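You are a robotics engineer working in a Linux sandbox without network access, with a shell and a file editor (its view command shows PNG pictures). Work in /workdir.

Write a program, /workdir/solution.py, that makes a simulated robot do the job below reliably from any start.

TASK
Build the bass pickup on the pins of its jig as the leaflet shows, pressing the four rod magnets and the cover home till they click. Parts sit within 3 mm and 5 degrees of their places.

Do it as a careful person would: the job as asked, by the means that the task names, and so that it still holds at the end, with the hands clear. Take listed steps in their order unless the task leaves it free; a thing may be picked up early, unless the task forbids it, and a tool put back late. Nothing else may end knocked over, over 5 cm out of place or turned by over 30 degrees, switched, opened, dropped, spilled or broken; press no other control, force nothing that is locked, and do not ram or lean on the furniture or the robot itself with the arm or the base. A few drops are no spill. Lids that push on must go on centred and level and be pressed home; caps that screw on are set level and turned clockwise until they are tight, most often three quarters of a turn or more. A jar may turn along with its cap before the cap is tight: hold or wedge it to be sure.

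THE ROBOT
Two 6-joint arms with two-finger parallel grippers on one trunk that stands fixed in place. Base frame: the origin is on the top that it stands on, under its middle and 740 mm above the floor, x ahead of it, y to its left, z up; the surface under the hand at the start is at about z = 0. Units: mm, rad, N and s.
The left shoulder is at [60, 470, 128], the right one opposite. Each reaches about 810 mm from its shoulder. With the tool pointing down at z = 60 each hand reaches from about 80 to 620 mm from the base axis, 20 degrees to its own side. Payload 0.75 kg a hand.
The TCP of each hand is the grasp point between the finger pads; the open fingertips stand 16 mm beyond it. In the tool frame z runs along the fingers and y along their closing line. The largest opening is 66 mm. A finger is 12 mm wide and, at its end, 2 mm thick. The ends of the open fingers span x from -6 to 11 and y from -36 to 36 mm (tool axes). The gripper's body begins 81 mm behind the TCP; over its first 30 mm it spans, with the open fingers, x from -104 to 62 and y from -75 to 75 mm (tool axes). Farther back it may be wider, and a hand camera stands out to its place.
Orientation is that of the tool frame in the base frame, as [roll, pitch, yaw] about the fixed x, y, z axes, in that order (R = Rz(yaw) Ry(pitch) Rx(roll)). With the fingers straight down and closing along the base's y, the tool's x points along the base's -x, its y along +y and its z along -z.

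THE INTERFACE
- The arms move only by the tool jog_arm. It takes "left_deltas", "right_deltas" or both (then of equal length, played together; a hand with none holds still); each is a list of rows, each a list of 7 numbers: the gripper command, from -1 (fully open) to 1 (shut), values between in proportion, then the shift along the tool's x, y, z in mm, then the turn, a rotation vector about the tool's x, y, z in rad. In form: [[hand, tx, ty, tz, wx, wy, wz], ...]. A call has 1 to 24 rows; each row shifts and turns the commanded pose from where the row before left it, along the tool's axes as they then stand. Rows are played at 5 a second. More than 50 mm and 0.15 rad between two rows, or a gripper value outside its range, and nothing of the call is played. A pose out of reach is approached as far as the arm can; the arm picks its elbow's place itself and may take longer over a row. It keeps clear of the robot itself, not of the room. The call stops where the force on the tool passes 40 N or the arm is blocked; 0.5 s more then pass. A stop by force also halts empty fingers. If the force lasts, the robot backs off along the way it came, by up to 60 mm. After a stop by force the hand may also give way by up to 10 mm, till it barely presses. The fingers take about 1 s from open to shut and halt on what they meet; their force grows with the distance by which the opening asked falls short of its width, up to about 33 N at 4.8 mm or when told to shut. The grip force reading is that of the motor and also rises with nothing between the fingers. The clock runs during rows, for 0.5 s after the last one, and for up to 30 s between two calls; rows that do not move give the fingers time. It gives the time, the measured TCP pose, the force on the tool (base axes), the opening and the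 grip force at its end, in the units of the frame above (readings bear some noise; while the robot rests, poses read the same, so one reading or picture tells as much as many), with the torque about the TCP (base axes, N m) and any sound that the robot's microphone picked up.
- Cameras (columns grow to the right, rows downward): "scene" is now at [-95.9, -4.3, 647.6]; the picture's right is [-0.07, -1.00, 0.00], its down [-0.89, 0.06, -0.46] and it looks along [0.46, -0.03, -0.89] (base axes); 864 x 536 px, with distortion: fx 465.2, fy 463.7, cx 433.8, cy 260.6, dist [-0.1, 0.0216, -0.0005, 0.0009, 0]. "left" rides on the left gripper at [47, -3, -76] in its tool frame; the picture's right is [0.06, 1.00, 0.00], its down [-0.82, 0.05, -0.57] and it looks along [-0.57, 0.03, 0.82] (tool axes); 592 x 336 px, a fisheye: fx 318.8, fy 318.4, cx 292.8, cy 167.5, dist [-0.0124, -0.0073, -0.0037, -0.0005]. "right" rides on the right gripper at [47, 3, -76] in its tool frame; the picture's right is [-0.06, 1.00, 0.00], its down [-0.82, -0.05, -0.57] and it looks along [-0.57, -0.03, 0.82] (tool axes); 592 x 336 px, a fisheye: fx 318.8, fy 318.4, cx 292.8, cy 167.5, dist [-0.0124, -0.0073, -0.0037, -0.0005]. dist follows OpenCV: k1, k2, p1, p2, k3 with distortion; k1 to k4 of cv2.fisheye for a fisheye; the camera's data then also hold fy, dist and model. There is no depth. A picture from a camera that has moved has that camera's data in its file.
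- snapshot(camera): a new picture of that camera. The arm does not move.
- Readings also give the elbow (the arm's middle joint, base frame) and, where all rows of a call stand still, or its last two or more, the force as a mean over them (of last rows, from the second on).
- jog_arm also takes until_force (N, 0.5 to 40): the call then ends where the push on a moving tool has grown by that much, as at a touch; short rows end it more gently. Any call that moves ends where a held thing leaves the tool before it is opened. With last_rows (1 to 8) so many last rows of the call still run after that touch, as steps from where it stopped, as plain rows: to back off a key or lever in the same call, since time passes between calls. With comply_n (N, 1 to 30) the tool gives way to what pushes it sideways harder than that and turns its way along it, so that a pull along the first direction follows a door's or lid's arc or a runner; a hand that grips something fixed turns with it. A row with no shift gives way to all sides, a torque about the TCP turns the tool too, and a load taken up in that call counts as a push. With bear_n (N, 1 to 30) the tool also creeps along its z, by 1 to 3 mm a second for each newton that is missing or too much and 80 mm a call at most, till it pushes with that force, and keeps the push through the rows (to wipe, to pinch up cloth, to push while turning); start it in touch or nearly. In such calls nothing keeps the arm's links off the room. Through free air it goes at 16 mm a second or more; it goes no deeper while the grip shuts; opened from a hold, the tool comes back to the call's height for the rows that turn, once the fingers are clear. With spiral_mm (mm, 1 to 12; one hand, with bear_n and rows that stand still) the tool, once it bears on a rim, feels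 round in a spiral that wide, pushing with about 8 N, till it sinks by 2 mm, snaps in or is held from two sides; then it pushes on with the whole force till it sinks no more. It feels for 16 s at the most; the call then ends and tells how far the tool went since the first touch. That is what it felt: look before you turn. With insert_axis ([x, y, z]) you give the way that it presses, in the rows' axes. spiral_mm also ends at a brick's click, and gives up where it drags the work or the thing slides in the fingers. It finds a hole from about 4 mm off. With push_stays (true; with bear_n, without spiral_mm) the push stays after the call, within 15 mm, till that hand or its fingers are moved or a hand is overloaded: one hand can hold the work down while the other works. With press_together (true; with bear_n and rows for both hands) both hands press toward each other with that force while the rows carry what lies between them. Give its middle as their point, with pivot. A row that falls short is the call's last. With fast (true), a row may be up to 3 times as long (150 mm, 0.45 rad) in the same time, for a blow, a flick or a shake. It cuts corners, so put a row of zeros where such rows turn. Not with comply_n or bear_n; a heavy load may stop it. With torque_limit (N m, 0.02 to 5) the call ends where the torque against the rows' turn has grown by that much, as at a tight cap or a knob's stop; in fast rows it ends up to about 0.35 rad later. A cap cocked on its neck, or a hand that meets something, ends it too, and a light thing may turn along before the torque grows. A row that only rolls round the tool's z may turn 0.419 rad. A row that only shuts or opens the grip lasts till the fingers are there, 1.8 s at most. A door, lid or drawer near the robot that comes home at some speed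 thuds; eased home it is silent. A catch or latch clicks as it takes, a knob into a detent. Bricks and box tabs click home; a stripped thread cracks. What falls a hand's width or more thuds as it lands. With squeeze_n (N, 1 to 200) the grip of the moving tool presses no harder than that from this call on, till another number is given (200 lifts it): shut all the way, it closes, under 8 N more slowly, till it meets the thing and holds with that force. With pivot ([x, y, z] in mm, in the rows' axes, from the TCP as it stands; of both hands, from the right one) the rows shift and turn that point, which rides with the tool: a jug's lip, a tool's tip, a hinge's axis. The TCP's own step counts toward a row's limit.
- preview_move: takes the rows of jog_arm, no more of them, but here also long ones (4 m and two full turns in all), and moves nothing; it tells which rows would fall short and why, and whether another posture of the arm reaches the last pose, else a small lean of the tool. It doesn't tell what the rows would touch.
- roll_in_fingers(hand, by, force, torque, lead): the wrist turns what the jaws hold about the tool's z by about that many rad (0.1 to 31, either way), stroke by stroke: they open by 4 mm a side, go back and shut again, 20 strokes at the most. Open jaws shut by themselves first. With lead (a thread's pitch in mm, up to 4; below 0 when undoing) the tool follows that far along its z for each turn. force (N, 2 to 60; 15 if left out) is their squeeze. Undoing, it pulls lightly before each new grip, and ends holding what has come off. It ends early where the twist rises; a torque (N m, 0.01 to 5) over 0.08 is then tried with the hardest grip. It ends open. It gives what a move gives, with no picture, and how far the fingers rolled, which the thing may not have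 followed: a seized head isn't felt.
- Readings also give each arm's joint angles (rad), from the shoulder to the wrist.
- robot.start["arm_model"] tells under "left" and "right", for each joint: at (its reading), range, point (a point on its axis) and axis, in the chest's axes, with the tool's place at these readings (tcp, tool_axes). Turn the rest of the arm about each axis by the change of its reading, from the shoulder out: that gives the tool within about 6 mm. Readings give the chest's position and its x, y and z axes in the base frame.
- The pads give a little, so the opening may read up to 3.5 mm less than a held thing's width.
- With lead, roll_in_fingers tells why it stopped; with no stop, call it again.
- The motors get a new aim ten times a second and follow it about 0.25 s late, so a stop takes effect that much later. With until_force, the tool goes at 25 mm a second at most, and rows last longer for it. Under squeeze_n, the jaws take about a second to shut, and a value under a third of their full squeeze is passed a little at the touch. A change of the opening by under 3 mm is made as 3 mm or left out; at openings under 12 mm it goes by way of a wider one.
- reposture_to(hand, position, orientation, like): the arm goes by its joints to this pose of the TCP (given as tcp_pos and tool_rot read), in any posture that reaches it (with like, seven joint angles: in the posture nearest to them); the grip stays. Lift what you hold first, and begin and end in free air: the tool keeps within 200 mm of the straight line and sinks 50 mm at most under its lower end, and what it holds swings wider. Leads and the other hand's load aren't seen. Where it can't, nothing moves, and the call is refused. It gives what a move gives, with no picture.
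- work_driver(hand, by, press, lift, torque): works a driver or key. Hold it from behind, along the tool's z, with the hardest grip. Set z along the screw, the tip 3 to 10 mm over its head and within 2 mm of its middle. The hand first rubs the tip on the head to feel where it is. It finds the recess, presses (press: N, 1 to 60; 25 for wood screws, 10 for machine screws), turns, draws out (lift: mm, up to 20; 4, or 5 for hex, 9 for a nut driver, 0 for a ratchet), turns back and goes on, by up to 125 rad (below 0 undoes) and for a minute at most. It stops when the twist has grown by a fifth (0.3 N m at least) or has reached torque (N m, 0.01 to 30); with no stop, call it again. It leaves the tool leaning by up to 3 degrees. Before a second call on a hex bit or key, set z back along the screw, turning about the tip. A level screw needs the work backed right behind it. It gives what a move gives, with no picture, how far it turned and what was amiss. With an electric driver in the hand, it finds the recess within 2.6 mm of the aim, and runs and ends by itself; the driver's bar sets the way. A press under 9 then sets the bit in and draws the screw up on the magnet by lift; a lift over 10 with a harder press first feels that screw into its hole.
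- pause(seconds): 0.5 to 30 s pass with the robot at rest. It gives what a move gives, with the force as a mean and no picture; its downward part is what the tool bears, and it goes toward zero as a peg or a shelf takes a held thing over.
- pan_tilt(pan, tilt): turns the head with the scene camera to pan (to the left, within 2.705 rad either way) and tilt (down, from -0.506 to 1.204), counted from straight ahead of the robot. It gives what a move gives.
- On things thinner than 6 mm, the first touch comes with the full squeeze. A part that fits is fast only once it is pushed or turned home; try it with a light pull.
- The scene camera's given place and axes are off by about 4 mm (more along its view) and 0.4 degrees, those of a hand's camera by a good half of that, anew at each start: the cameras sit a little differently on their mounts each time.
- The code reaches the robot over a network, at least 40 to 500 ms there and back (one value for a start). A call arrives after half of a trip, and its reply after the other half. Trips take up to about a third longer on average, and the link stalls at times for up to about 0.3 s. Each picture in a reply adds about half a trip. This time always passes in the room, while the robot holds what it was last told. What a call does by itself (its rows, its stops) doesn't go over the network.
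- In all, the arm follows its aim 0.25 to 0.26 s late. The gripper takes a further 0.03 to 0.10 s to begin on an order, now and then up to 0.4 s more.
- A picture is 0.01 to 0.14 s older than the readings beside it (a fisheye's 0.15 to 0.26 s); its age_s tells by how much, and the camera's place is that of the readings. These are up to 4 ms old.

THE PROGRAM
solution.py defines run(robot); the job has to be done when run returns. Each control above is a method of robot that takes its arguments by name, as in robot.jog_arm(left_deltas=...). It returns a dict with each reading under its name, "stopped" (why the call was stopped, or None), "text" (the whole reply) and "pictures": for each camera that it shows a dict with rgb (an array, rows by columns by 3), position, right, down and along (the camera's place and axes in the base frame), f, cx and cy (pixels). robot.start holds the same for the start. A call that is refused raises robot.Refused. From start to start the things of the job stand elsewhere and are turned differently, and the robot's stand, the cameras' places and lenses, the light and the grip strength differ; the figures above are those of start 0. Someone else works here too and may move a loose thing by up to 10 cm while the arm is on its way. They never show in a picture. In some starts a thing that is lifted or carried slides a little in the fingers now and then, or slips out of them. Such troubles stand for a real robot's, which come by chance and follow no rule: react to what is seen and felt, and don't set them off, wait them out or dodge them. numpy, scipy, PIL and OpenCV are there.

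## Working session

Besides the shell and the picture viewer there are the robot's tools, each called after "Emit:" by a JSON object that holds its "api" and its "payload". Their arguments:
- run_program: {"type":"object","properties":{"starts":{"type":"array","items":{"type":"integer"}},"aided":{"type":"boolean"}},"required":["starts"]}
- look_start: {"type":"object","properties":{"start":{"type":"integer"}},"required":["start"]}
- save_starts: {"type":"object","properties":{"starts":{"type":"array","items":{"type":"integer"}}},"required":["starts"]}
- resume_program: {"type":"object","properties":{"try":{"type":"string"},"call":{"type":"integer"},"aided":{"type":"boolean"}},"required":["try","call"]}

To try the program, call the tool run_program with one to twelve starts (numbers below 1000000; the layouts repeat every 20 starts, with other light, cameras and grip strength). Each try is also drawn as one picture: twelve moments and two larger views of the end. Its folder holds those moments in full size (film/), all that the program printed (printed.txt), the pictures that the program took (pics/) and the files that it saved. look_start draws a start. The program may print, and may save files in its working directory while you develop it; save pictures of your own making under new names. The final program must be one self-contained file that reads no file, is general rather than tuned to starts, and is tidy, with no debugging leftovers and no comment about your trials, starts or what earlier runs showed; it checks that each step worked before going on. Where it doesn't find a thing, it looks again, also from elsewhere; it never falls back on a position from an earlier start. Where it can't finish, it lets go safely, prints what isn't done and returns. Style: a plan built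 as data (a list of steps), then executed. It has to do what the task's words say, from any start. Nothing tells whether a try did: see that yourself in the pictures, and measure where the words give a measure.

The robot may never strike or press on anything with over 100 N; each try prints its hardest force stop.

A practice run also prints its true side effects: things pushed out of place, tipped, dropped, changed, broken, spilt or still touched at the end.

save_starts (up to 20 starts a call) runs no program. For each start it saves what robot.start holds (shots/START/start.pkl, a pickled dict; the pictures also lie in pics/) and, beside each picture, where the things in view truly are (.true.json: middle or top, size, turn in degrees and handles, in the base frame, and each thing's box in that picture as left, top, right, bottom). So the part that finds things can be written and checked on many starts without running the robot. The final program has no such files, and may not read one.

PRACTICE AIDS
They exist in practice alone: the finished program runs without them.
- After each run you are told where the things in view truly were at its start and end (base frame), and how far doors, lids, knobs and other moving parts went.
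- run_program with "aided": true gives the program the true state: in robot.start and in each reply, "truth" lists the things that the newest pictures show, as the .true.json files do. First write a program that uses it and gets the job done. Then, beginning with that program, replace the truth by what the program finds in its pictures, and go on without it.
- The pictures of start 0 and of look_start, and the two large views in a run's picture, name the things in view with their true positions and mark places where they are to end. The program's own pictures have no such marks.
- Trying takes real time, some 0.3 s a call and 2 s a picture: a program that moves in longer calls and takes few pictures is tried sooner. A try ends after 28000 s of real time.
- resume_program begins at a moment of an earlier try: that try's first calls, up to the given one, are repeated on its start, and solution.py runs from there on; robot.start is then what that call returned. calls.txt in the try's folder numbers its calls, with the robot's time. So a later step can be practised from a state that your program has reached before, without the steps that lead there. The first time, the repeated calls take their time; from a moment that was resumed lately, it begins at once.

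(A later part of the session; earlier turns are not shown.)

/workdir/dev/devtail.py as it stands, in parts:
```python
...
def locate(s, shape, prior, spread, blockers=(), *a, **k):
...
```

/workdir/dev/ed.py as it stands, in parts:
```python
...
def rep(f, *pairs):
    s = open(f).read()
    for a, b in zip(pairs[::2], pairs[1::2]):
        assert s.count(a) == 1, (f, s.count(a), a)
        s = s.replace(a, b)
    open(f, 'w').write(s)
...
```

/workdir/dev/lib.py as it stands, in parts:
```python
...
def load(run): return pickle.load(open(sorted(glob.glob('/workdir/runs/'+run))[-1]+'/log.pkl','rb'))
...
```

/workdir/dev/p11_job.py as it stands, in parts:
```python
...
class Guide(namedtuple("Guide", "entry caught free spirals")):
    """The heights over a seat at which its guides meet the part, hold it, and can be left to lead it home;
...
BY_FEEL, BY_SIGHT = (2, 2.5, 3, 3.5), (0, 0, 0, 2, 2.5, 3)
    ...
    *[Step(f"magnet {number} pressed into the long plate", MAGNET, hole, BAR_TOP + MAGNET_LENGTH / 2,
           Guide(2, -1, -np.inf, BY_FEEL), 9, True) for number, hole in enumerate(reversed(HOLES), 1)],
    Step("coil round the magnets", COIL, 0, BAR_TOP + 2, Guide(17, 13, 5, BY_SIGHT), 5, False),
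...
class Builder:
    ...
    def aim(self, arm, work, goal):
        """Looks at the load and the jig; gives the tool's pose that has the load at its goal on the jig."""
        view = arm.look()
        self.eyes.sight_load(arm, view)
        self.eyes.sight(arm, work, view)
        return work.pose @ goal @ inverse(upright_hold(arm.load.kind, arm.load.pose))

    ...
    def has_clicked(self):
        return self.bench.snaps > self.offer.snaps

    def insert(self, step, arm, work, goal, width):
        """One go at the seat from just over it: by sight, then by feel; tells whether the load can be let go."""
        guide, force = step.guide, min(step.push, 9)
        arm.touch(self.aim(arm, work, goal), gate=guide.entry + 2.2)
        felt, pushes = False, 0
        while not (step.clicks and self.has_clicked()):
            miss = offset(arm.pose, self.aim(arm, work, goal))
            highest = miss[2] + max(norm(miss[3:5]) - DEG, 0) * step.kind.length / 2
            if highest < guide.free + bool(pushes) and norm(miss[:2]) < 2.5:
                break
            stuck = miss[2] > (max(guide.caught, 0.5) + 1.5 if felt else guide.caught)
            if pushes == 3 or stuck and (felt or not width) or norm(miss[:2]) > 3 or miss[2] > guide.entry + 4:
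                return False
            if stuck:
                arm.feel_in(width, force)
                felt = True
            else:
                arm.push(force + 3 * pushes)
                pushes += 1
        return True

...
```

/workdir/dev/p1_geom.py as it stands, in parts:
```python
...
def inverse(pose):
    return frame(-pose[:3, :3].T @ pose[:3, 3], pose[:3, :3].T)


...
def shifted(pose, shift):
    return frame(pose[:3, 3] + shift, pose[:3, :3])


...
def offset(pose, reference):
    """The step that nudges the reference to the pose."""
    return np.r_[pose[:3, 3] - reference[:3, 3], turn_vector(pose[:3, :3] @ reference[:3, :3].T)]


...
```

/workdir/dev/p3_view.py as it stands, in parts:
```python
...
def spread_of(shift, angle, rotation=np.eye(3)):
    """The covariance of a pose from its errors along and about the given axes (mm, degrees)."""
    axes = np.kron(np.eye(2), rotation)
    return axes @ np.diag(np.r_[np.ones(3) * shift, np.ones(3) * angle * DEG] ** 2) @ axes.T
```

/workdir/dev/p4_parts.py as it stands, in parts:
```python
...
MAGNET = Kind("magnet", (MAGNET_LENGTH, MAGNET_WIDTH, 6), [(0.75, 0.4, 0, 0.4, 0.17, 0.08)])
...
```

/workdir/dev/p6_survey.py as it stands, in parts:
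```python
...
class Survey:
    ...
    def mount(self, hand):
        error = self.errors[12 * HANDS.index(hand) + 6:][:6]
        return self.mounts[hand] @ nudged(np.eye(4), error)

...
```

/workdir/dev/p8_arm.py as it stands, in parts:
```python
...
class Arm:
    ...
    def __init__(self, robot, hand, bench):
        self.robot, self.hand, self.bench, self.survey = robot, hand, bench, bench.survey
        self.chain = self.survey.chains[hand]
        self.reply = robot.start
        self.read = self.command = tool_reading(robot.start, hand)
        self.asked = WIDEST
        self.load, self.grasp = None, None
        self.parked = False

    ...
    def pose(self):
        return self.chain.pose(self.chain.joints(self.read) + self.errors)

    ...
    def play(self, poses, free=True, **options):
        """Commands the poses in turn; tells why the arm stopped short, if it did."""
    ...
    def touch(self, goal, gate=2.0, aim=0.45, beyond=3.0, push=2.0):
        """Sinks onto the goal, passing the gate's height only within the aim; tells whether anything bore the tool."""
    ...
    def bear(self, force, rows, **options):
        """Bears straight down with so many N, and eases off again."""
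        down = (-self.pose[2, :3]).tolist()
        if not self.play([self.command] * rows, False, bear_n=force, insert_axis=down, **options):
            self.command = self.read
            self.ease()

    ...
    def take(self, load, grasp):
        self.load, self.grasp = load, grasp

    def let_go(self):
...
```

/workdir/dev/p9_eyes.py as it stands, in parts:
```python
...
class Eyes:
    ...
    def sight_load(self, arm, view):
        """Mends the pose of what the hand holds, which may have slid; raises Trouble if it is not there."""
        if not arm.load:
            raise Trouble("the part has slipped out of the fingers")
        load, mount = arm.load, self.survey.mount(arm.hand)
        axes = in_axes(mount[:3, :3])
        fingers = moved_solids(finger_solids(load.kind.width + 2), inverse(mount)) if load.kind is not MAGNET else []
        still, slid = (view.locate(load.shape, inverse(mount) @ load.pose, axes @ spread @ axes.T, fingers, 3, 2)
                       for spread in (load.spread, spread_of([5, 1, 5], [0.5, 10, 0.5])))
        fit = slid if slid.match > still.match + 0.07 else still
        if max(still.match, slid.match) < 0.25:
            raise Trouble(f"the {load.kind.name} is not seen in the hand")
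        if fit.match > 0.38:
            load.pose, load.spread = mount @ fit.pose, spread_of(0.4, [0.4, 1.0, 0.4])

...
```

```bash
cd /workdir/dev; cat p5_chart.py p6_survey.py p7_bench.py devtail.py; cat mk.sh tr.sh ed.py
```

```text
class Chart:
    """A picture laid out on the bench as seen from above, in which things are sought by paint and outline."""

    STEP = 2.0
    TONES = np.array([[1 / 3, 1, -0.5], [1 / 3, 0, 1], [1 / 3, -1, -0.5]])

    def __init__(self, view, bounds):
        self.view, self.camera = view, view.pose
        self.grid = np.stack(np.meshgrid(*[np.arange(*span, self.STEP) for span in bounds], indexing="ij"), axis=-1)
        colours, seen = self.colours(0.0)
        blue = seen & (colours[..., 2] > 1.15 * colours[..., 0]) & (colours[..., 2] > colours[..., 1])
        self.mat = np.median(colours[blue] if blue.sum() > 500 else colours.reshape(-1, 3), axis=0)

    def colours(self, height):
        points = apply(inverse(self.camera), np.dstack([self.grid, np.full(self.grid.shape[:2], height)]))
        pixels = self.view.project(points)
        return self.view.colours(pixels, self.view.rgb) + 4, self.view.inside(pixels, 0) & (points[..., 2] > 0)

    def far_edge(self):
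        """The x at which the mat ends."""
        colours, seen = self.colours(0.0)
        mat = seen & (np.abs(np.log(colours / self.mat) @ self.TONES[:, 1]) < 0.18)
        return self.grid[np.nonzero(mat.mean(axis=1) > 0.15)[0].max(initial=0), 0, 0]

    def likeness(self, paints, height):
        colours, seen = self.colours(height)
        tones = np.log(colours / self.mat) @ self.TONES
        misfit = np.min([(((tones - paint[:3]) / paint[3:]) ** 2).sum(axis=2) for paint in paints], axis=0)
        return np.float32(seen / (1 + misfit ** 2 / 9))

    def stencil(self, kind, yaw):
        """Weights that sum to one on the thing's face and to minus one round about it."""
        half = int(np.hypot(kind.length, kind.width) / 2 / self.STEP) + 7
        fine = np.zeros((3 * (2 * half + 1),) * 2, np.uint8)
        for (points, _), value in [(kind.outline, 255)] + [(hole, 0) for hole in kind.holes]:
            corners = (points @ about_z(yaw)[:2, :2].T / self.STEP + half) * 3 + 1
            cv2.fillConvexPoly(fine, cv2.convexHull(np.int32(corners[:, ::-1] * 16)), value, cv2.LINE_8, 4)
        face = cv2.resize(fine, None, fx=1 / 3, fy=1 / 3, interpolation=cv2.INTER_AREA) / 255
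        around = (ndimage.distance_transform_edt(face < 0.5) < 4.5) & (face < 0.1)
        return np.float32(face / face.sum() - around / around.sum())

    def candidates(self, kind, base, count):
        """The best scores and poses for a thing that lies on something of the given height."""
        likeness = self.likeness(kind.paints, base + kind.height)
        scores = np.array([cv2.filter2D(likeness, -1, self.stencil(kind, yaw), borderType=cv2.BORDER_REPLICATE)
                           for yaw in kind.yaws])
        best = scores.max(axis=0)
        peaks = np.argwhere((best == ndimage.maximum_filter(best, 9)) & (best > 0.1))
        peaks = sorted(map(tuple, peaks), key=lambda at: -best[at])[:count]
        return [(float(best[at]), flat(*self.grid[at], base, kind.yaws[scores[:, at[0], at[1]].argmax()]) @ kind.lying)
                for at in peaks]

    def find(self, kind, base=0.0, count=4):
        """The candidates with their edges fitted, as merit and pose, the best first."""
        spread = spread_of([4, 4, 0.3], [0.1, 0.1, 4], self.camera[:3, :3].T)
        found = []
        for score, pose in self.candidates(kind, base, count):
            prior = inverse(self.camera) @ pose
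            if kind is MAGNET:
                found.append((score, pose))
            else:
                fit = self.view.locate(kind.shape, prior, spread, tries=1)
                found.append((np.sqrt(score) * fit.match, self.camera @ fit.pose))
        return sorted(found, key=lambda entry: -entry[0])


# ---------------------------------------------------------------- where the hands truly are

HANDS = ("left", "right")
CAMERA_PLACES = {"left": (47, -3, -76), "right": (47, 3, -76)}
JITTER = spread_of(0.3, 0.12)


def tool_reading(reply, hand):
    roll, pitch, yaw = reply[hand + "_tool_rot"]
    return frame(reply[hand + "_tcp_pos"], about_z(yaw) @ about_y(pitch) @ about_x(roll))


def in_axes(rotation):
    """Takes nudges from the outer axes to the given ones."""
    return np.kron(np.eye(2), rotation.T)


class Survey:
    """The errors of both arms' joints and camera mounts and the jig's place, fitted to all sightings of the jig."""

    ARM_SPREAD = np.r_[np.array([1, 1, 1.2, 2, 2, 2]) * DEG, 2.2, 2.2, 4.0, np.full(3, 0.3 * DEG)]
    JIG_SPREAD = np.r_[6, 6, 0.3, 0.05 * DEG, 0.05 * DEG, 1.5 * DEG]

    def __init__(self, start):
        self.chains, self.mounts = {}, {}
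        for hand in HANDS:
            self.chains[hand] = Chain(start["arm_model"][hand], np.array(start["chest position"]))
            mount = inverse(tool_reading(start, hand)) @ View(start["pictures"][hand]).pose
            self.mounts[hand] = frame(CAMERA_PLACES[hand], mount[:3, :3])
        self.stiffness = np.diag(np.r_[self.ARM_SPREAD, self.ARM_SPREAD, self.JIG_SPREAD] ** -2.0)
        self.spread = np.linalg.inv(self.stiffness)
        self.errors = np.zeros(30)
        self.sightings = []
        self.first_jig = flat(300, 0, 0, np.pi / 2)

    @property
    def jig(self):
        return nudged(self.first_jig, self.errors[24:])

    def joint_errors(self, hand):
        return self.errors[12 * HANDS.index(hand):][:6]

    def mount(self, hand):
        error = self.errors[12 * HANDS.index(hand) + 6:][:6]
        return self.mounts[hand] @ nudged(np.eye(4), error)

    def camera(self, hand, q):
        return self.chains[hand].pose(q + self.joint_errors(hand)) @ self.mount(hand)

    def expect(self, hand, q, pose=None):
        """The pose of a thing, or else of the jig, in the camera's axes, and how it changes with the errors."""
        camera = self.camera(hand, q)
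        rates = np.zeros((6, 30))
        if pose is None:
            pose, rates[:, 24:] = self.jig, np.eye(6)
        lever = np.eye(6)
        lever[:3, 3:] = -cross_matrix(pose[:3, 3] - camera[:3, 3])
        first = 12 * HANDS.index(hand)
        rates[:, first:first + 6] = -self.chains[hand].jacobian(q + self.joint_errors(hand), pose[:3, 3])
        rates[:, first + 6:first + 12] = -lever @ in_axes(camera[:3, :3]).T
        return inverse(camera) @ pose, in_axes(camera[:3, :3]) @ rates

    def doubt(self, rates):
        return rates @ self.spread @ rates.T + JITTER

    def add(self, hand, q, fit, prior, spread):
        """Takes in a sighting of the jig that was fitted with the given prior."""
        pull = np.linalg.solve(spread, offset(fit.pose, prior))
        soften = np.linalg.inv(np.eye(6) + fit.information @ JITTER)
        self.sightings.append((hand, q, fit.pose, soften @ fit.information, soften @ pull))
        for _ in range(3):
            information, drive = self.stiffness.copy(), -self.stiffness @ self.errors
            for hand, q, pose, weight, pull in self.sightings:
                expected, rates = self.expect(hand, q)
                information += rates.T @ weight @ rates
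                drive += rates.T @ (weight @ offset(pose, expected) + pull)
            self.spread = np.linalg.inv(information)
            self.errors = self.errors + self.spread @ drive


# ---------------------------------------------------------------- the bench and the room on it

FINGERTIP = 16.0
TIP_CORNERS = (-1.6, 8.3)
WIDEST = 66.0


def finger_section(back, opening, side):
    """The corners of a finger so many mm behind its tip, in the tool's axes."""
    return np.array([[x, side * (opening / 2 + y), FINGERTIP - back]
                     for x in (TIP_CORNERS[0] - 0.35 * back, TIP_CORNERS[1] + 0.19 * back)
                     for y in (0, 2 + 0.46 * back)])


def finger_solids(opening):
    """What the fingers hide from the hand's camera, in the tool's axes."""
    blades = [np.vstack([finger_section(back, opening, side) for back in (0, 60)]) for side in (-1, 1)]
    roots = [[(x, side * (opening / 2 + y), z) for x in (-25, 22) for y in (6, 45) for z in (-16, -60)]
             for side in (-1, 1)]
    return [hull(points) for points in blades + roots]


@lru_cache(maxsize=None)
def hand_balls(opening):
    """Balls that cover the hand, as rows of place and radius in the tool's axes."""
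    rows = []
    for back in (0, 3, 6, 10, 15, 21, 28, 37, 48, 62, 78):
        for side in (-1, 1):
            corners = finger_section(back, opening, side)
            points = np.r_[corners, (corners[:2] + corners[2:]) / 2]
            rows += [(*point, 1.5 + 0.1 * back) for point in points]
    rows += [(x, y, z, 10) for x in (-45, -10, 25, 55) for y in np.linspace(-75, 75, 7) for z in (-81, -111)]
    rows += [(x, y, z, 10) for y in (-22, 0, 22)
             for x, z in ((45, -72), (62, -78), (66, -100), (-65, -86), (-85, -90), (-104, -94), (-115, -118))]
    rows += [(0, 0, z, 55) for z in (-140, -170, -200)] + [(-70, 0, -135, 45)]
    return np.array(rows)


class Obstacles:
    """Convex solids, gathered to tell the room that balls have among them."""

    def __init__(self, solids):
        self.planes = np.float32(np.vstack(solids))
        self.starts = np.cumsum([0] + [len(planes) for planes in solids[:-1]])

    def gaps(self, points):
        heights = self.planes[:, :3] @ np.float32(points).T + self.planes[:, 3:]
        return np.maximum.reduceat(heights, self.starts).min(axis=0)

    def room(self, balls):
        return float((self.gaps(balls[:, :3]) - balls[:, 3]).min())


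class Thing:
    """A thing with its pose, the covariance of that, and the height of the floor beside it."""

    def __init__(self, kind, pose, spread=None, floor=0.0):
        self.kind, self.shape, self.floor = kind, kind.shape, floor
        self.pose = self.first_pose = pose
        self.spread = spread_of([7, 7, 1.5], [1, 1, 10 if kind is MAGNET else 3]) if spread is None else spread

    @property
    def place(self):
        return self.pose[:3, 3]

    def is_like(self, other):
        """Whether both were first seen as the same kind of thing in the same pose."""
        step = offset(self.first_pose, other.first_pose)
        return self.kind is other.kind and norm(step[:3]) < 3 and abs(wrap(norm(step[3:]), np.pi)) < 9 * DEG

    def gap(self, point):
        return float(Obstacles(self.solids()).gaps([point])[0])

    def solids(self):
        return moved_solids([LEAFLET_ROOM] if self.kind is LEAFLET else self.shape.solids, self.pose)


class Bench:
    """What lies about, what is built on the jig so far, and what has been heard."""

    SILL_OVERHANG = 40.0

    def __init__(self, survey):
        self.survey = survey
        self.things = []
        self.built = []
        self.snaps = self.pops = 0
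        self.far_edge = 900.0
        fixed = Shape().solid(circle(56), 0, 700).solid(circle(125), 0, 45)
        for chain in survey.chains.values():
            fixed.solid(circle(250, *chain.shoulder[:2]), 0, 25).solid(circle(170, *chain.shoulder[:2]), 0, 170)
        self.robot_solids = fixed.solids

    def all(self, kind):
        return [thing for thing in self.things if thing.kind is kind]

    def work(self):
        """The jig with what is built on it, as one thing."""
        work = Thing(JIG, self.survey.jig, spread_of(1.2, 0.25))
        work.shape = Shape().add(JIG.shape, np.eye(4))
        for thing in self.built:
            work.shape.add(thing.shape, thing.pose)
        return work

    def loose_solids(self, without=None):
        return [planes for thing in self.things if thing is not without for planes in thing.solids()]

    def solids(self, without=None):
        return self.loose_solids(without) + self.work().solids()

    def obstacles(self, without=None):
        mat, wall = np.array([[[0, 0, 1, 4.0]], [[-1, 0, 0, self.far_edge - self.SILL_OVERHANG]]])
        return Obstacles(self.solids(without) + self.robot_solids + [mat, wall])

import pickle, time as _time, os
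np.set_printoptions(precision=1, suppress=True, linewidth=200)
LOG = []
import builtins, traceback
OUT = open('out.txt', 'w', buffering=1)
REC = [None]
def print(*a, **k): builtins.print(*a, file=OUT, **k)
TAG = ['']
class Recorder:
    def __init__(s, robot): s._r = robot; s.start = robot.start; s.Refused = robot.Refused; s.n = 0; s.truth = None; s.keys = set(robot.start) | {'stopped', 'taken', 'stops so far', 'hardest press of base, trunk or arm so far', 'left_mean force', 'right_mean force'} | {h + " joints allow a turn about the tool's z of" for h in HANDS}
    def __getattr__(s, name):
        def call(**kw):
            r = getattr(s._r, name)(**kw); s.n += 1
            if r.get('truth'): s.truth = r['truth']
            LOG.append(dict(n=s.n, name=name, tag=TAG[0], kw=kw, r={k: v for k, v in r.items() if k != 'pictures'}, pics=r.get('pictures')))
            heard = {k[-(12 if 'touch' in k else 45):]: v for k, v in r.items() if k not in s.keys and not k.startswith('stopped in')} if name != 'preview_move' else None
            if heard or r.get('stopped') and 'until_force' not in kw: print('    #%d' % s.n, str(r.get('stopped') or '').split('hand): ')[-1][:40 if 'sank' not in str(r.get('stopped')) else 7], heard)
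            return r
        return call
_locate = View.locate
_count = [0]
MATCH = [0]
def locate(s, shape, prior, spread, blockers=(), *a, **k):
    fit = _locate(s, shape, prior, spread, blockers, *a, **k); MATCH[0] = fit.match
    if s.fisheye:
        if not hasattr(s, 'im'):
            s.n = REC[0].n; s.k = 0; s.file = 'o%04d_%s.jpg' % (s.n, TAG[0].replace(' ', '_'))
            s.im = cv2.resize(s.rgb[:, 96:496, ::-1].astype(np.uint8), None, fx=2, fy=2, interpolation=cv2.INTER_CUBIC)
        c = [(0, 255, 0), (255, 0, 255), (0, 255, 255), (255, 255, 0)][s.k % 4]
        for p in s.contour(shape, fit.pose, blockers)[1]:
            cv2.circle(s.im, tuple(int(x) for x in ((p - [96, 0] + 0.5) * 2 - 0.5) * 16), 12, c, -1, cv2.LINE_AA, 4)
        cv2.putText(s.im, '%d m%.2f s%.0f' % (s.n, fit.match, fit.support), (4, 18 + 20 * s.k), 0, 0.6, c, 2, cv2.LINE_AA); s.k += 1
        os.makedirs('o', exist_ok=True); cv2.imwrite('o/' + s.file, s.im, [1, 92])
    return fit
View.locate = locate
def dg(step): return step * [1, 1, 1, 1 / DEG, 1 / DEG, 1 / DEG]
def trace(cls, name, after, before=None, tag=None):
    f = getattr(cls, name)
    def g(*a, **k):
        if tag: TAG[0] = tag
        n0 = REC[0].n; b = before(*a, **k) if before else None
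        r = f(*a, **k)
        t = after(r, b, REC[0].n - n0, *a, **k) if after else None
        if t: print(t)
        return r
    setattr(cls, name, g)
CAL = []
trace(Eyes, 'sight_jig', lambda r, b, n, *a: CAL.append('%.2f' % MATCH[0]))
trace(Builder, 'calibrate', lambda r, b, n, s, arm: 'cal %s %s %s' % (arm.hand, ' '.join(CAL), s.survey.errors[12 * HANDS.index(arm.hand):][:12] * np.r_[np.ones(6) / DEG, 1, 1, 1, np.ones(3) / DEG]), lambda *a: CAL.clear(), 'cal')
trace(Builder, 'choose', lambda r, b, n, s, step: '#%d %s %s %s h%.0f l%.0f r%.1f a%.0f g%d e%d cost %.1f at %s' % (REC[0].n, 'STAGE' if isinstance(r[0].goal, Thing) else 'SEAT', step.kind.name, r[0].grasp.arm.hand, r[0].grasp.heading / DEG % 360, r[0].grasp.lean / DEG, *r[0].grasp[3:], r[0].cost, r[0].thing.place.round()), None, 'plan')
trace(Builder, 'fetch', lambda r, b, n, *a: None, None, 'pick')
trace(Builder, 'seat', None, None, 'seat')
trace(Builder, 'check', None, None, 'check')
trace(Builder, 'press', None, lambda s, part, f, *a: print('  PRESS', part.kind.name, f), 'press')
trace(Builder, 'lay_down', None, None, 'lay')
trace(Eyes, 'sight', lambda r, b, n, s, arm, t, *a: '  s #%d %s m%.2f %s' % (REC[0].n, t.kind.name[:6], MATCH[0], dg(offset(t.pose, b))[[0, 1, 2, 5]]) if t.kind is not JIG or not r else None, lambda s, arm, t, *a: t.pose)
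LM = [0]
trace(Eyes, 'sight_load', lambda r, b, n, s, arm, v: LM.__setitem__(0, 'm%.2f slid %s' % (MATCH[0], dg(offset(arm.load.pose, b))[[0, 1, 2, 4]])) or (None if norm(offset(arm.load.pose, b)[:3]) < 1.5 else '  l #%d %s' % (REC[0].n, LM[0])), lambda s, arm, v: arm.load.pose)
def rel(arm, tool): 
    h = upright_hold(arm.load.kind, arm.load.pose) if arm.load else np.eye(4)
    return dg(offset(inverse(tool @ h) @ arm.pose @ h, np.eye(4)))
trace(Builder, 'aim', lambda r, b, n, s, arm, work, goal: '  a #%d %s %s jig m%.2f %s' % (REC[0].n, rel(arm, r), LM[0], MATCH[0], offset(work.pose, s.survey.jig)[:3]))
trace(Arm, 'touch', lambda r, b, n, arm, goal, **k: '  t %s %d %s F%s' % (r, n, rel(arm, goal), arm.force))
trace(Arm, 'steer', lambda r, b, n, arm, goal, *a: '  t %s %d %s' % (r, n, rel(arm, goal)))
trace(Eyes, 'sight_seated', lambda r, b, n, *a: '  c %s' % (r is not None and dg(offset(r, a[3]))))
trace(Arm, 'push', lambda r, b, n, arm, f: '  p %d F%s' % (f, arm.force))
trace(Arm, 'take', lambda r, b, n, arm, load, span: '  g %.1f %s' % (arm.opening, load.place))
_run = run
def run(robot):
    robot = REC[0] = Recorder(robot)
    try: _run(robot)
    except Exception as e: print(traceback.format_exc()); builtins.print('EXC', repr(e))
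    finally: pickle.dump(dict(start=robot.start, log=LOG), open('log.pkl', 'wb'))
#!/bin/bash
cd /workdir/dev; cat $(ls p[0-9]*_*.py | sort -V | grep -v "${SKIP:-NONE}") "$@" devtail.py > ../solution.py; python3 -m py_compile ../solution.py
#!/bin/bash
# troubles and odd events of a batch
for d in /workdir/runs/$1_start*; do s=$(grep '^    #' $d/out.txt | grep -o "snap" | wc -l); p=$(grep '^    #' $d/out.txt | grep -o "pop" | wc -l); echo "== ${d##*start} snaps $s pops $p done $(grep -c '^done' $d/out.txt)"; grep -v '^ \|^cal\|^done\|^#[0-9]* S' $d/out.txt | sed 's/ pressed into the long plate//g; s/ onto the magnets//; s/ round the magnets//' | cut -c1-150 | uniq -c | sed 's/^ *1 //; s/^ *//'; grep "pop\|leant\|thud\|blocked\|c False\|left the\|passed\|hardest\|out of reach" $d/out.txt | grep '^ ' | sed 's/  */ /g' | cut -c1-130 | head -${2:-8}; done
import sys
def rep(f, *pairs):
    s = open(f).read()
    for a, b in zip(pairs[::2], pairs[1::2]):
        assert s.count(a) == 1, (f, s.count(a), a)
        s = s.replace(a, b)
    open(f, 'w').write(s)
def between(f, a, b, new):
    s = open(f).read(); assert s.count(a) == 1, (f, s.count(a), a)
    i = s.index(a); j = s.index(b, i + len(a)) if b else len(s)
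    open(f, 'w').write(s[:i] + new + s[j:])
```

```bash
cd /workdir/dev; mkdir -p old/v37; cp p*.py old/v37/; python3 ins.py 037 magnet 200 | head -70; cat t57.py
```

```text
102 rl-40 | #144 snap | t T 11 [-1.2 -0. 0.8 -0.3 0.2 0.1]
102 rl-40 | t T 8 [-1.2 0.4 2.8 -0.6 0.6 -0.2] | #191 it sank  [-0.5, -0.8, -2.1], snap
102 rl-40 | t T 6 [-0.1 0.6 3.9 -0.3 -0. -0. ] | #250 it sank  [-0.8, -0.5, -2.6], snap
102 ll-45 | #293 snap | t T 10 [1.3 0.8 1.7 -0.3 0.3 -0.2]
120 rl-40 | #140 snap | t T 22 [-1. 0.7 0.1 0.1 1.2 -0.4]
120 rl-40 | t T 7 [0.1 0.3 2.4 0.3 0.6 0.1] | #192 it sank  [0.1, -0.4, -1.8], snap
120 rl-40 | t T 10 [-0.2 0.6 1.2 -0.2 0.2 -0.4] | #259 it sank  [-0.1, -0.3, -0.9], snap
120 rl-40 | t T 11 [0. 0.5 2.2 -0.1 0.4 -0.1] | #346 it sank  [-0.7, -0.4, -2.9], snap
121 rl-40 | #142 snap | t T 10 [-0.4 0.4 0.1 -0.3 0.2 -0.1]
121 rl-35 | t T 8 [-0. 1.5 -1.1 0.5 -4.3 -0.3] | #191  [0.4, 0.9, -0.5] | t T 2 [0.7 -0.2 0.3 -0.5 -1.2 0.3] | t F 3 [-0.2 0.2 -2.5 -0.5 -1.2 0.1] | t T 15 [-0.5 0.7 -2.4 -0.2 0.5 -0.3] | p 9  | p 12 | t T 1 [0.5 -0.5 -0.4 -1.6 -0.4 -0.2] | t T 2 [0.2 -0.5 -0.8 -1.1 -0.4 0.2] | t T 1 [0.1 -0. -1. -0.9 -0.3 -0. ] | t T 15 [-0.2 1.3 -2.7 0.4 0.1 0.3] | p 9  | p 12 | t F 3 [-0.3 -0.2 -2. -0.6 -0.9 0.6] | t T 1 [0.3 -0.3 -1.1 -2.3 -1.3 0.4] | t T 2 [0.1 -0.9 -0.7 -1.5 -1.3 0.6] | t T 17 [-0.1 0.6 -2.2 -0. -0. -0.3] | p 9  | p 12 | t F 3 [0.4 0.5 -2.4 -1. -0.8 0.5] | t F 3 [0.1 -0.7 -1.9 -0.7 -1. 0.8] | t T 2 [0.6 -0.5 -1.1 -1.5 -1.2 0.9] | te: the magnet does not go into its seat | t T 1 [-0.2 0.2 -0. 0.1 0. -0.1] | t T 2 [-0.3 0.1 0.1 -0.1 0. -0.3] | t F 3 [-0.3 -0. -1. 0.4 0.1 -0.2] | t T 1 [-0.5 0.3 0.2 -0.8 -0.1 -0.5] | t T 2 [-0.4 0.4 1.2 -0.3 -0. -0.4] | t T 6 [0.4 -0.6 0.1 0.3 -0.8 -0.5]
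121 rl-40 | #361 snap | t T 7 [-0. 0.7 1.4 -0.2 0.8 -0.4]
121 rl-35 | #410 snap | t T 11 [-0.2 0.3 -1. -0.1 0.3 -0.1]
121 rl-40 | #497 snap | t T 8 [0.3 0.3 1.7 -0.2 0.5 0. ]
122 rl-40 | #133 snap | t T 14 [-1. 0.3 0. -0.3 0.2 -0.2]
122 rl-40 | #174 snap | t T 11 [-0.6 0.4 0.1 -0.2 0.2 -0.1]
122 rl-40 | t T 20 [-0.3 0.6 1.8 -0.8 0. -0.2] | #238 it sank  [-0.2, -0.2, -1.8], snap
122 ll-40 | #286 snap | t T 12 [0.8 0.5 1.1 -0.3 0.6 -0. ]
123 rl-40 | #129 snap | t T 12 [-0.2 0. 0.1 -0.6 0.3 -0.1]
123 rl-35 | #177 snap | t T 12 [-0.5 -0. -0. 0.6 1. 0. ]
123 rl-35 | #226 snap | t T 8 [0.1 0.5 0.7 -0.5 0.3 0. ]
123 rl-40 | #319 snap | t T 15 [-1. 0.1 -2.5 -0.4 0.4 -0.1]
124 rl-40 | t T 6 [-0.3 0.3 2.9 0.7 0.5 -0. ] | #129 it sank  [0.2, -0.2, -0.9], snap
124 rl-35 | t T 8 [-0.1 0.4 2.1 -0.3 0.5 -0. ] | #177 it sank  [-0.1, -0.2, -1.0], snap
124 rl-40 | t T 8 [-0.1 0.7 2.3 -0.1 0.1 0.2] | #261 it sank  [-0.5, 0.1, -1.2], snap
124 rl-40 | #348 snap | t T 10 [0.4 -0.9 0.7 0. 0.9 -0.2]
127 rl-40 | #128 snap | t T 9 [-0. 0.5 1.7 -0.3 0.3 -0. ]
127 rl-40 | #181 snap | t T 10 [0.4 0.2 2. 0. 0.5 0. ]
127 rl-40 | #264 snap | t T 12 [0.8 0.1 0.9 -0.2 0.6 -0.1]
127 rl-40 | #346 snap | t T 9 [0. 0.1 1.2 0.1 -0.1 0.1]
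133 rl-40 | #153 snap | t T 26 [-1.2 -0.5 -1.6 0.2 0.5 0.3]
133 rl-35 | #205 snap | t T 8 [-0.3 0.4 1.2 -0.2 0.4 0.3]
133 rl-40 | #258 snap | t T 14 [-0.1 -0.6 0.5 0.1 0.5 0.1]
133 rl-40 | #352 snap | t T 9 [-0.1 0.2 0.2 -0. 0.2 -0.3]
import sys, glob, re, pickle, numpy as np
np.set_printoptions(precision=1, suppress=True, linewidth=200)
allz = []; touch = []
for d in sorted(sum([glob.glob('/workdir/runs/%s*' % a) for a in sys.argv[1:]], [])):
    try: L = open(d + '/out.txt').read().split('\n'); D = {e['n']: e for e in pickle.load(open(d + '/log.pkl', 'rb'))['log']}
    except: continue
    cur = None; seqs = []
    for i, l in enumerate(L):
        m = re.match(r'#\d+ (SEAT|STAGE) (.*?) (left|right) h\d+ l(-?\d+)', l)
        if m: cur = m.groups(); seqs.append([]); slid = []
        if l.startswith('  l #') and cur[1] == 'magnet': seqs[-1].append('L%s' % np.array(re.findall(r'-?\d+\.\d*', l)[1:], float)[[0, 2, 3]])
        if l.startswith('  a #') and cur[1] == 'magnet':
            n = int(l.split()[1][1:]); v = np.array(re.findall(r'-?\d+\.\d*', l)[:6], float)
            T = [t for t in D[n]['r'].get('truth', []) if t['name'] == 'rod magnet' and t['centre'][2] > 20]
            if not T: continue
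            t = max(T, key=lambda t: t['centre'][2]); z = (t['centre'][2] + sum(t['foot_top_z'])) / 3 - 39.5
            if z > 0.9: seqs[-1].append(round(float(z - v[2]), 1))
            if L[i - 1].startswith('  t True') and 'F[' in L[i - 1] and sum(isinstance(x, float) for x in seqs[-1]) == 3: touch.append((z, v[2]))
    for s in seqs:
        f = [x for x in s if isinstance(x, float)]
        if len(f) > 1: allz.append(f[1])
        if len(f) < len(s) or f and np.abs(f).max() > 1.7: print(d[-12:], *s[:8])
print(len(allz), np.percentile(allz, [0, 5, 25, 50, 75, 95, 100])); t = np.array(touch); print('touch true', np.percentile(t[:, 0], [0, 5, 25, 50, 75, 95, 100]), 'est', np.percentile(t[:, 1], [0, 5, 25, 50, 75, 95, 100]))
```

```bash
cd /workdir/dev; cat > /tmp/e1.py <<'EOF'
from ed import *
rep('p9_eyes.py',
'''        still, slid = (view.locate(load.shape, inverse(mount) @ load.pose, axes @ spread @ axes.T, fingers, 3, 2)
                       for spread in (load.spread, spread_of([5, 1, 5], [0.5, 10, 0.5])))
''',
'''        sliding = spread_of(0.8, [0.5, 4, 0.5]) if load.kind is MAGNET else spread_of([3, 1, 3], [0.5, 10, 0.5])
        sliding[:3, :3] += 12 * (np.outer(arm.last_down, arm.last_down) + np.outer(arm.down, arm.down))
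        arm.last_down = arm.down
        still, slid = (view.locate(load.shape, inverse(mount) @ load.pose, axes @ spread @ axes.T, fingers, 3, 2)
                       for spread in (load.spread, sliding))
''')
rep('p8_arm.py',
'''        self.load, self.grasp = None, None
''', '''        self.load, self.grasp, self.last_down = None, None, None
''',
'''    @property
    def opening(self):
''', '''    @property
    def down(self):
        return -self.pose[2, :3]

    @property
    def opening(self):
''',
'''        down = (-self.pose[2, :3]).tolist()
        if not self.play([self.command] * rows, False, bear_n=force, insert_axis=down, **options):
''', '''        if not self.play([self.command] * rows, False, bear_n=force, insert_axis=self.down.tolist(), **options):
''',
'''        self.load, self.grasp = load, grasp
''', '''        self.load, self.grasp, self.last_down = load, grasp, self.down

    def lower_load(self, height):
        """Takes the load to be so much lower, along the camera's line of sight, where pictures tell the least."""
        sight = self.load.place - self.survey.mount(self.hand)[:3, 3]
        self.load.pose = shifted(self.load.pose, height * sight / (sight @ self.down))
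''')
rep('p11_job.py',
'''        arm.touch(self.aim(arm, work, goal), gate=guide.entry + 2.2)
        felt, pushes = False, 0
''', '''        touched = arm.touch(self.aim(arm, work, goal), gate=guide.entry + 2.2)
        if touched and step.kind is MAGNET and not self.has_clicked():
            excess = offset(arm.pose, self.aim(arm, work, goal))[2] - guide.entry
            arm.lower_load(excess if abs(excess) < 5 else 0)
        felt, pushes = False, 0
''',
'''            stuck = miss[2] > (max(guide.caught, 0.5) + 1.5 if felt else guide.caught)
''', '''            stuck = miss[2] > guide.caught + 2 * felt
''',
'''Guide(2, -1, -np.inf, BY_FEEL)''', '''Guide(1.8, -0.8, -np.inf, BY_FEEL)''')
EOF
PYTHONPATH=. python3 /tmp/e1.py; python3 ins.py 037 long 200 | cut -c1-260; python3 ins.py 037 coil 200 | cut -c1-260;  python3 ins.py 037 short 200 | cut -c1-330; python3 ins.py 037 cover 200 | cut -c1-260
```

```text
102 ll0 | t T 22 [-0.5 0.6 2.5 -0.5 1.3 -0.1] | p 6 
120 ll20 | t T 10 [-0.9 -0.8 8.2 0.1 0.5 -0.1] | #81 it sank  [-0.7, 0.9, -7.3]
121 ll10 | t T 9 [-0.1 0. 6.5 0.4 -0.6 -0.1] | #81  [0.3, 0.6, -1.3]
122 ll0 | t T 8 [-0.1 1. 8.4 -0.2 0.7 0.4] | #80 it sank  [-0.8, 1.1, -7.9]
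123 ll10 | t T 13 [-0.6 -0.3 6.9 0.2 -1.2 0.1] | #82  [-0.3, 1.2, -1.5]
124 ll0 | t T 16 [0.3 0.6 1.3 -0.4 0.5 0.1]
127 ll0 | t T 16 [-0.2 0.4 1.9 -0.4 1.1 -0.1]
133 ll20 | t T 16 [-1. -0. 0.4 -0. -0.2 0.1]
102 ll0 | t T 29 [0.8 0.9 -0.2 -0. 0.2 -0.3]
120 ll-20 | t T 22 [0.7 0.6 0.6 1.2 -1.4 0.1]
121 rl0 | t T 28 [0.5 -0. 0.3 0.4 0.9 -0.1]
122 ll0 | t T 25 [-0.2 0.1 0.5 -0.7 0.7 -0.4]
123 rl0 | t T 28 [-0.2 0.1 0.4 0.4 0.1 0.2]
124 rl0 | t T 23 [0.6 -0.3 0.2 0.4 0.3 0. ]
127 ll30 | t T 25 [-0.6 -0.3 0.3 0.1 0. -0.1]
133 rl0 | t T 31 [0.2 -0.2 -0.5 0.4 0.3 -0.1]
102 ll0 | t T 10 [-0.8 -1. 5.7 0.1 -0.1 -0.2] | t F 3 [0.4 -0.1 -1.5 0.2 -0.1 -0. ] | t T 1 [0.1 -0.1 -0.8 0.3 -0.3 0. ] | t T 7 [-0.5 -0.7 5.5 0.2 -0.1 -0.3] | t F 3 [0.1 0.1 0.1 0.2 -0.2 0. ] | t T 2 [0.3 -0.1 -0.7 0.3 -0.3 0.1] | t T 8 [-0.4 -0.4 6. 0.3 -0.4 0.1] | t T 2 [0.1 -0. -0.2 0.2 -0.2 0.1] | t T 1 [0. -0.1 -0.3 0.3 -
120 ll20 | t T 7 [-0.7 -0.2 5.2 0.2 -0.1 -0.4] | t F 3 [0.6 0.1 -1. 0.3 -0.5 -0. ] | t T 1 [0.1 0.2 -0. 0.3 -0.5 -0.1] | t T 20 [-0.6 -0.4 0.7 -0.5 0.8 0.1]
121 ll10 | t T 12 [0.2 -0.2 5.5 0.2 -0.3 0.2] | t T 2 [-0.2 0.3 1.3 0.1 -0.1 -0.1] | t T 1 [-0.1 -0.1 0.4 0.1 -0.3 -0.2] | t T 11 [-1.2 -0.3 5.5 -0.3 -0.1 -0.2] | t T 1 [0.6 0.2 0.6 0.2 -0.2 -0.1] | t T 1 [0.2 0. -0.3 0.2 -0.2 -0.1] | t T 14 [-1.2 -0.2 5.5 0.5 -0.4 0.1] | t F 3 [-0.3 -0.4 1. 0. 0. -0. ] | t F 3 [-0.7 -0.3 0.3 -0
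122 ll0 | t T 7 [0.6 0.8 6.6 -0.1 0.7 0.3] | t T 2 [-0.1 0. -0.4 -0.1 0.2 0. ] | t T 1 [-0.3 0. -1. -0.3 0.4 0. ] | t T 16 [1.1 0.9 6.4 -0.3 0.3 0. ] | t F 3 [0.2 0.2 0.2 -0.1 0.2 -0. ] | t T 2 [-0.3 -0.1 -0.9 -0.3 0.4 0. ] | t T 8 [0.7 1.5 6.3 -0.1 0.3 -0. ] | t F 3 [0.4 0.6 1.3 -0.2 0.4 0. ] | t F 3 [-0.4 -0.2 -0.5 -0.4 0.6 0.
123 ll10 | t T 12 [-0.9 -0.2 2.5 0.2 0.4 -0.1]
124 ll0 | t T 9 [0.8 0.4 5.4 0.4 -0.7 -0.1] | t F 3 [-0.1 0.5 0.3 -0.1 0.2 -0. ] | t T 1 [-0.5 0.6 -0.7 -0.2 0.4 -0. ] | t T 13 [-0.1 -0.3 4.2 -0.3 -0.3 -0.2]
127 ll0 | t T 10 [0.5 0.5 5.4 0.1 -0. -0. ] | t F 3 [0.5 0.5 -0.3 -0.4 0.7 -0.1] | t T 1 [-0.1 0.5 -0.7 -0.5 1. -0.1] | t T 8 [0.5 0.5 5.3 0.2 0.3 -0.2] | PRESS short plate 5 | t T 15 [-1. 0.3 -0.7 0.5 0.8 0.2] | p 5 
133 ll20 | t T 19 [-1.4 -0.6 5. 0.3 -0.1 0.2]
102 rl-20 | t T 21 [0.6 -0.4 1.6 -0.5 -0.3 0.3] | PRESS cover 28 | t T 10 [-0.7 0.8 -2.4 -0. 0.3 0.2] | #638 snap | p 28
120 ll20 | t T 16 [-0.5 -0.5 2.1 -0.2 0.7 0.1] | PRESS cover 28 | t T 11 [-0.7 -0.9 -1.8 0.1 0.5 0.1] | #541 snap | p 28
121 ll10 | t T 25 [-0.7 -0.6 2.4 -0.8 0.4 -0. ] | PRESS cover 28 | t T 6 [0.6 0.5 -2.3 -0.5 0.6 0.3] | #818 snap | p 28
122 rl-20 | t T 6 [-0.2 -0.3 12.5 -1. -0.8 -0.5] | t F 3 [0.2 0.5 -0.8 0.1 -0. 0.3] | t F 3 [-0.1 -0.1 -1.8 -0. -0.1 0.2] | t T 15 [0.4 0. 2. 0.6 0.8 -0.4] | PRESS cover 28 | t T 6 [-0.2 0.2 -3.3 0.2 0.7 
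123 rl10 | t T 0 [0.4 -0.5 20.3 0. 0.1 -0. ] | t T 26 [1.4 -0.5 0.9 0.2 0.2 -0.1] | PRESS cover 28 | t T 12 [-1.1 -0.3 -1.2 -0.3 0.7 0.3] | #520 snap | p 28
124 ll0 | t T 15 [1.1 0.4 11.5 -0. 0.5 0.3] | t F 3 [-1.5 -0.9 -3. -0.2 0.3 -0. ] | t F 3 [0.3 0.1 -0.3 -0.1 0.1 0.1] | t T 21 [1.5 0.6 1.3 0.8 -1.2 0.4] | PRESS cover 28 | t T 12 [-0.6 0.2 -2. 0.3 0.5 -0
127 rl0 | t T 7 [-0. -0.8 12.9 0.1 0.5 0.4] | t F 3 [-0.1 -0.4 1.2 0.1 0. -0.2] | t T 1 [-0.4 0.1 -0.7 0.1 0.2 -0.2] | t T 9 [0.9 0.2 12.4 0. -0.2 -0.3] | t T 2 [-0.8 0.3 -0. -0. 0.2 -0. ] | t T 1 [0.4 -0
133 rl0 | t T 21 [0.8 -0.6 1.4 0.4 0.2 0.2] | PRESS cover 28 | t T 10 [-0.2 0. -0.5 -0.5 0.5 0.2] | #544 snap | p 28
```

```bash
cd /workdir/dev; grep -n "left the\|slipped" -B6 -A12 /workdir/runs/034_start129/out.txt | cut -c1-190 | head -50; grep -l "left the" /workdir/runs/*/out.txt; cat t48.py | head -30
```

```text
142-  s #626 short  m0.95 [ 0.3  0.3 -0.9 -0.5]
143-  s #626 parts  m0.98 [-0.1  0.3  0.1  0.1]
144-  s #628 short  m0.94 [-0.  -0.1  0.  -0. ]
145-  t True 4 [-0.1  0.3 -0.5 -0.1  0.2  0.4]
146-  s #633 short  m0.90 [-0.1  0.1  0.1 -0.1]
147-  g 24.8 [ 0.1 -0.  13.9]
148:    #640 the held thing left the tool; the comman {}
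149:short plate onto the magnets: the left arm did not arrive: stopped in row 8 (left hand): the held thing left the tool; the commanded pose is now the measured one
150-short plate onto the magnets: no short plate is to be seen
151-short plate onto the magnets: no short plate is to be seen
152-short plate onto the magnets: no short plate is to be seen
153-short plate onto the magnets: no short plate is to be seen
154-short plate onto the magnets: no short plate is to be seen
155-short plate onto the magnets: no short plate is to be seen
156-short plate onto the magnets: no short plate is to be seen
157-short plate onto the magnets: no short plate is to be seen
158-short plate onto the magnets: no short plate is to be seen
159-short plate onto the magnets: no short plate is to be seen
160-short plate onto the magnets: no short plate is to be seen
161-stopped: gave up after 12 attempts (no short plate is to be seen); not done: short plate onto the magnets, cover pressed on
/workdir/runs/034_start129/out.txt
import glob,re,sys,numpy as np
n=0
for d in sorted(glob.glob('/workdir/runs/03[024]_*')+glob.glob('/workdir/runs/02[6-9]_*')+sum([glob.glob('/workdir/runs/%s_*'%a) for a in sys.argv[1:]],[])):
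    try: L=open(d+'/out.txt').read().split('\n')
    except: continue
    k=0
    for l in L:
        m=re.match(r'#\d+ (SEAT|STAGE) (.*?) (left|right) h\d+ l(-?\d+)',l)
        if m: cur=m.groups()
        if l.startswith('  g '): g=re.sub(' +',' ',l); k+=1; n+=1
        if l.startswith('  l ') or 'left the tool' in l and l[0]==' ': print(d[-12:],k,cur[0][:2],cur[1],cur[3],g,re.sub(' +',' ',l))
print(n)
```

```bash
cd /workdir/dev; cat t53.py; cat mm.py; cat lib.py | head -40; ls /workdir/runs/037_start120 /workdir/runs/037_start120/pics | head -30
```

```text
from lib import *
class Fk:
    Refused = Exception
    def __init__(s, start): s.start = start
    def snapshot(s, camera): return {'pictures': s.pics}
    def pan_tilt(s, **k): pass
    def pause(s, **k): pass
def setup(D):
    R = Fk(D['start']); b = Builder(R); S = list(snaps(D))
    R.pics = [e for e, c, l in S if c == 'scene'][0]['pics']; b.eyes.find_jig()
    def at(e, c, l):
        arm = b.arms[HANDS.index(c)]; R.pics = e['pics']; arm.reply = l; arm.read = tool_reading(l, c); return arm
    for e, c, l in S:
        if e['tag'] == 'cal' and c != 'scene': b.eyes.sight_jig(at(e, c, l), 0.7)
    return b, S, at
if __name__ == '__main__':
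  screens = SHORT_PLATE.screens
  for d in sorted(sum([glob.glob('/workdir/runs/%s*' % a) for a in sys.argv[1:]], [])):
    D = load(d.split('/')[-1]); b, S, at = setup(D)
    T = open(d + '/out.txt').read(); i = T.index('SEAT short'); T = T[i:T.index('SEAT cover') if 'SEAT cover' in T else None]
    hold = np.array(re.findall(r'-?\d+\.\d*', re.search(r'  g .*', T).group())[1:], float); lean = float(re.search(r' l(-?\d+)', T).group(1))
    ns = [int(x) for x in re.findall(r'  a #(\d+)', T)][:6]
    b.bench.built = [Thing(s.kind, s.seat) for s in PLAN[:6]]
    res = []
    for scr in (SHORT_PLATE.shape.solids, screens):
        SHORT_PLATE.screens = scr; work = b.bench.work(); out = []
        for e, c, l in S:
            if e['n'] in ns:
                arm = at(e, c, l)
                if not out: arm.load = Thing(SHORT_PLATE, frame(hold, tool_axes(0, lean * DEG).T), spread_of(1.5, [.5, 2, .5])); b.eyes.sight_load(arm, arm.look())
                b.aim(arm, work, PLAN[6].seat)
                est = (arm.pose @ arm.load.pose)[:3, 3] - apply(work.pose, [0, 0, 43])
                tr = {t['name']: np.array(t['centre']) for t in e['r']['truth']}; tr = tr['short bobbin plate'] - np.round(b.survey.jig[:3, 3], -1) * [1, 1, 0] - [0, 0, 44]
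                out.append(tr - est)
        res.append(np.array(out))
    print(d[-12:], len(ns), 'old', res[0][1:].mean(0), 'new', res[1][1:].mean(0), 'change y', (res[1] - res[0])[:, 1], flush=True)
import sys,glob,cv2,numpy as np
from plot import grid
# mm.py run start:call,call ... : overlay crops;  env C=x0,y0,x1,y1  S=scale N=cols
import os
x0,y0,x1,y1=map(int,os.environ.get('C','0,0,800,560').split(','));sc=float(os.environ.get('S',0.65));ims=[]
for a in sys.argv[2:]:
    s,ns=a.split(':')
    for n in ns.split(','):
        f=glob.glob('/workdir/runs/%s_start%s/o/o%04d*'%(sys.argv[1],s,int(n)))[0];im=cv2.imread(f)
        c=cv2.resize(im[y0:y1,x0:x1],None,fx=sc,fy=sc,interpolation=cv2.INTER_AREA if sc<1 else cv2.INTER_CUBIC)
        if x0>0: cv2.putText(c,s+':'+n,(4,16),0,0.55,(0,255,255),2)
        ims.append(c)
grid(ims,int(os.environ.get('N',3)),'/workdir/v/a.png')
import sys,glob,pickle,time,re,os
for f in sorted(glob.glob('/workdir/dev/p[0-9]*_*.py'),key=lambda f:int(re.findall(r'p(\d+)_',f)[0])): exec(compile(open(f).read(),f,'exec'))
np.set_printoptions(precision=2, suppress=True, linewidth=200)
def dg(step): return step * [1, 1, 1, 1 / DEG, 1 / DEG, 1 / DEG]
def load(run): return pickle.load(open(sorted(glob.glob('/workdir/runs/'+run))[-1]+'/log.pkl','rb'))
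def snaps(D):
    last=D['start']
    for e in D['log']:
        if e['name']=='snapshot': yield e,e['kw']['camera'],last
        elif 'left_tcp_pos' in e['r']: last=e['r']
/workdir/runs/037_start120:
calls.txt
film
film.png
log.pkl
o
out.txt
pics
printed.txt
solution.py

/workdir/runs/037_start120/pics:
000_left.json
000_left.png
000_right.json
000_right.png
000_scene.json
000_scene.png
008_scene.json
008_scene.png
010_scene.json
010_scene.png
014_left.json
014_left.png
020_left.json
020_left.png
026_left.json
026_left.png
032_left.json
032_left.png
```

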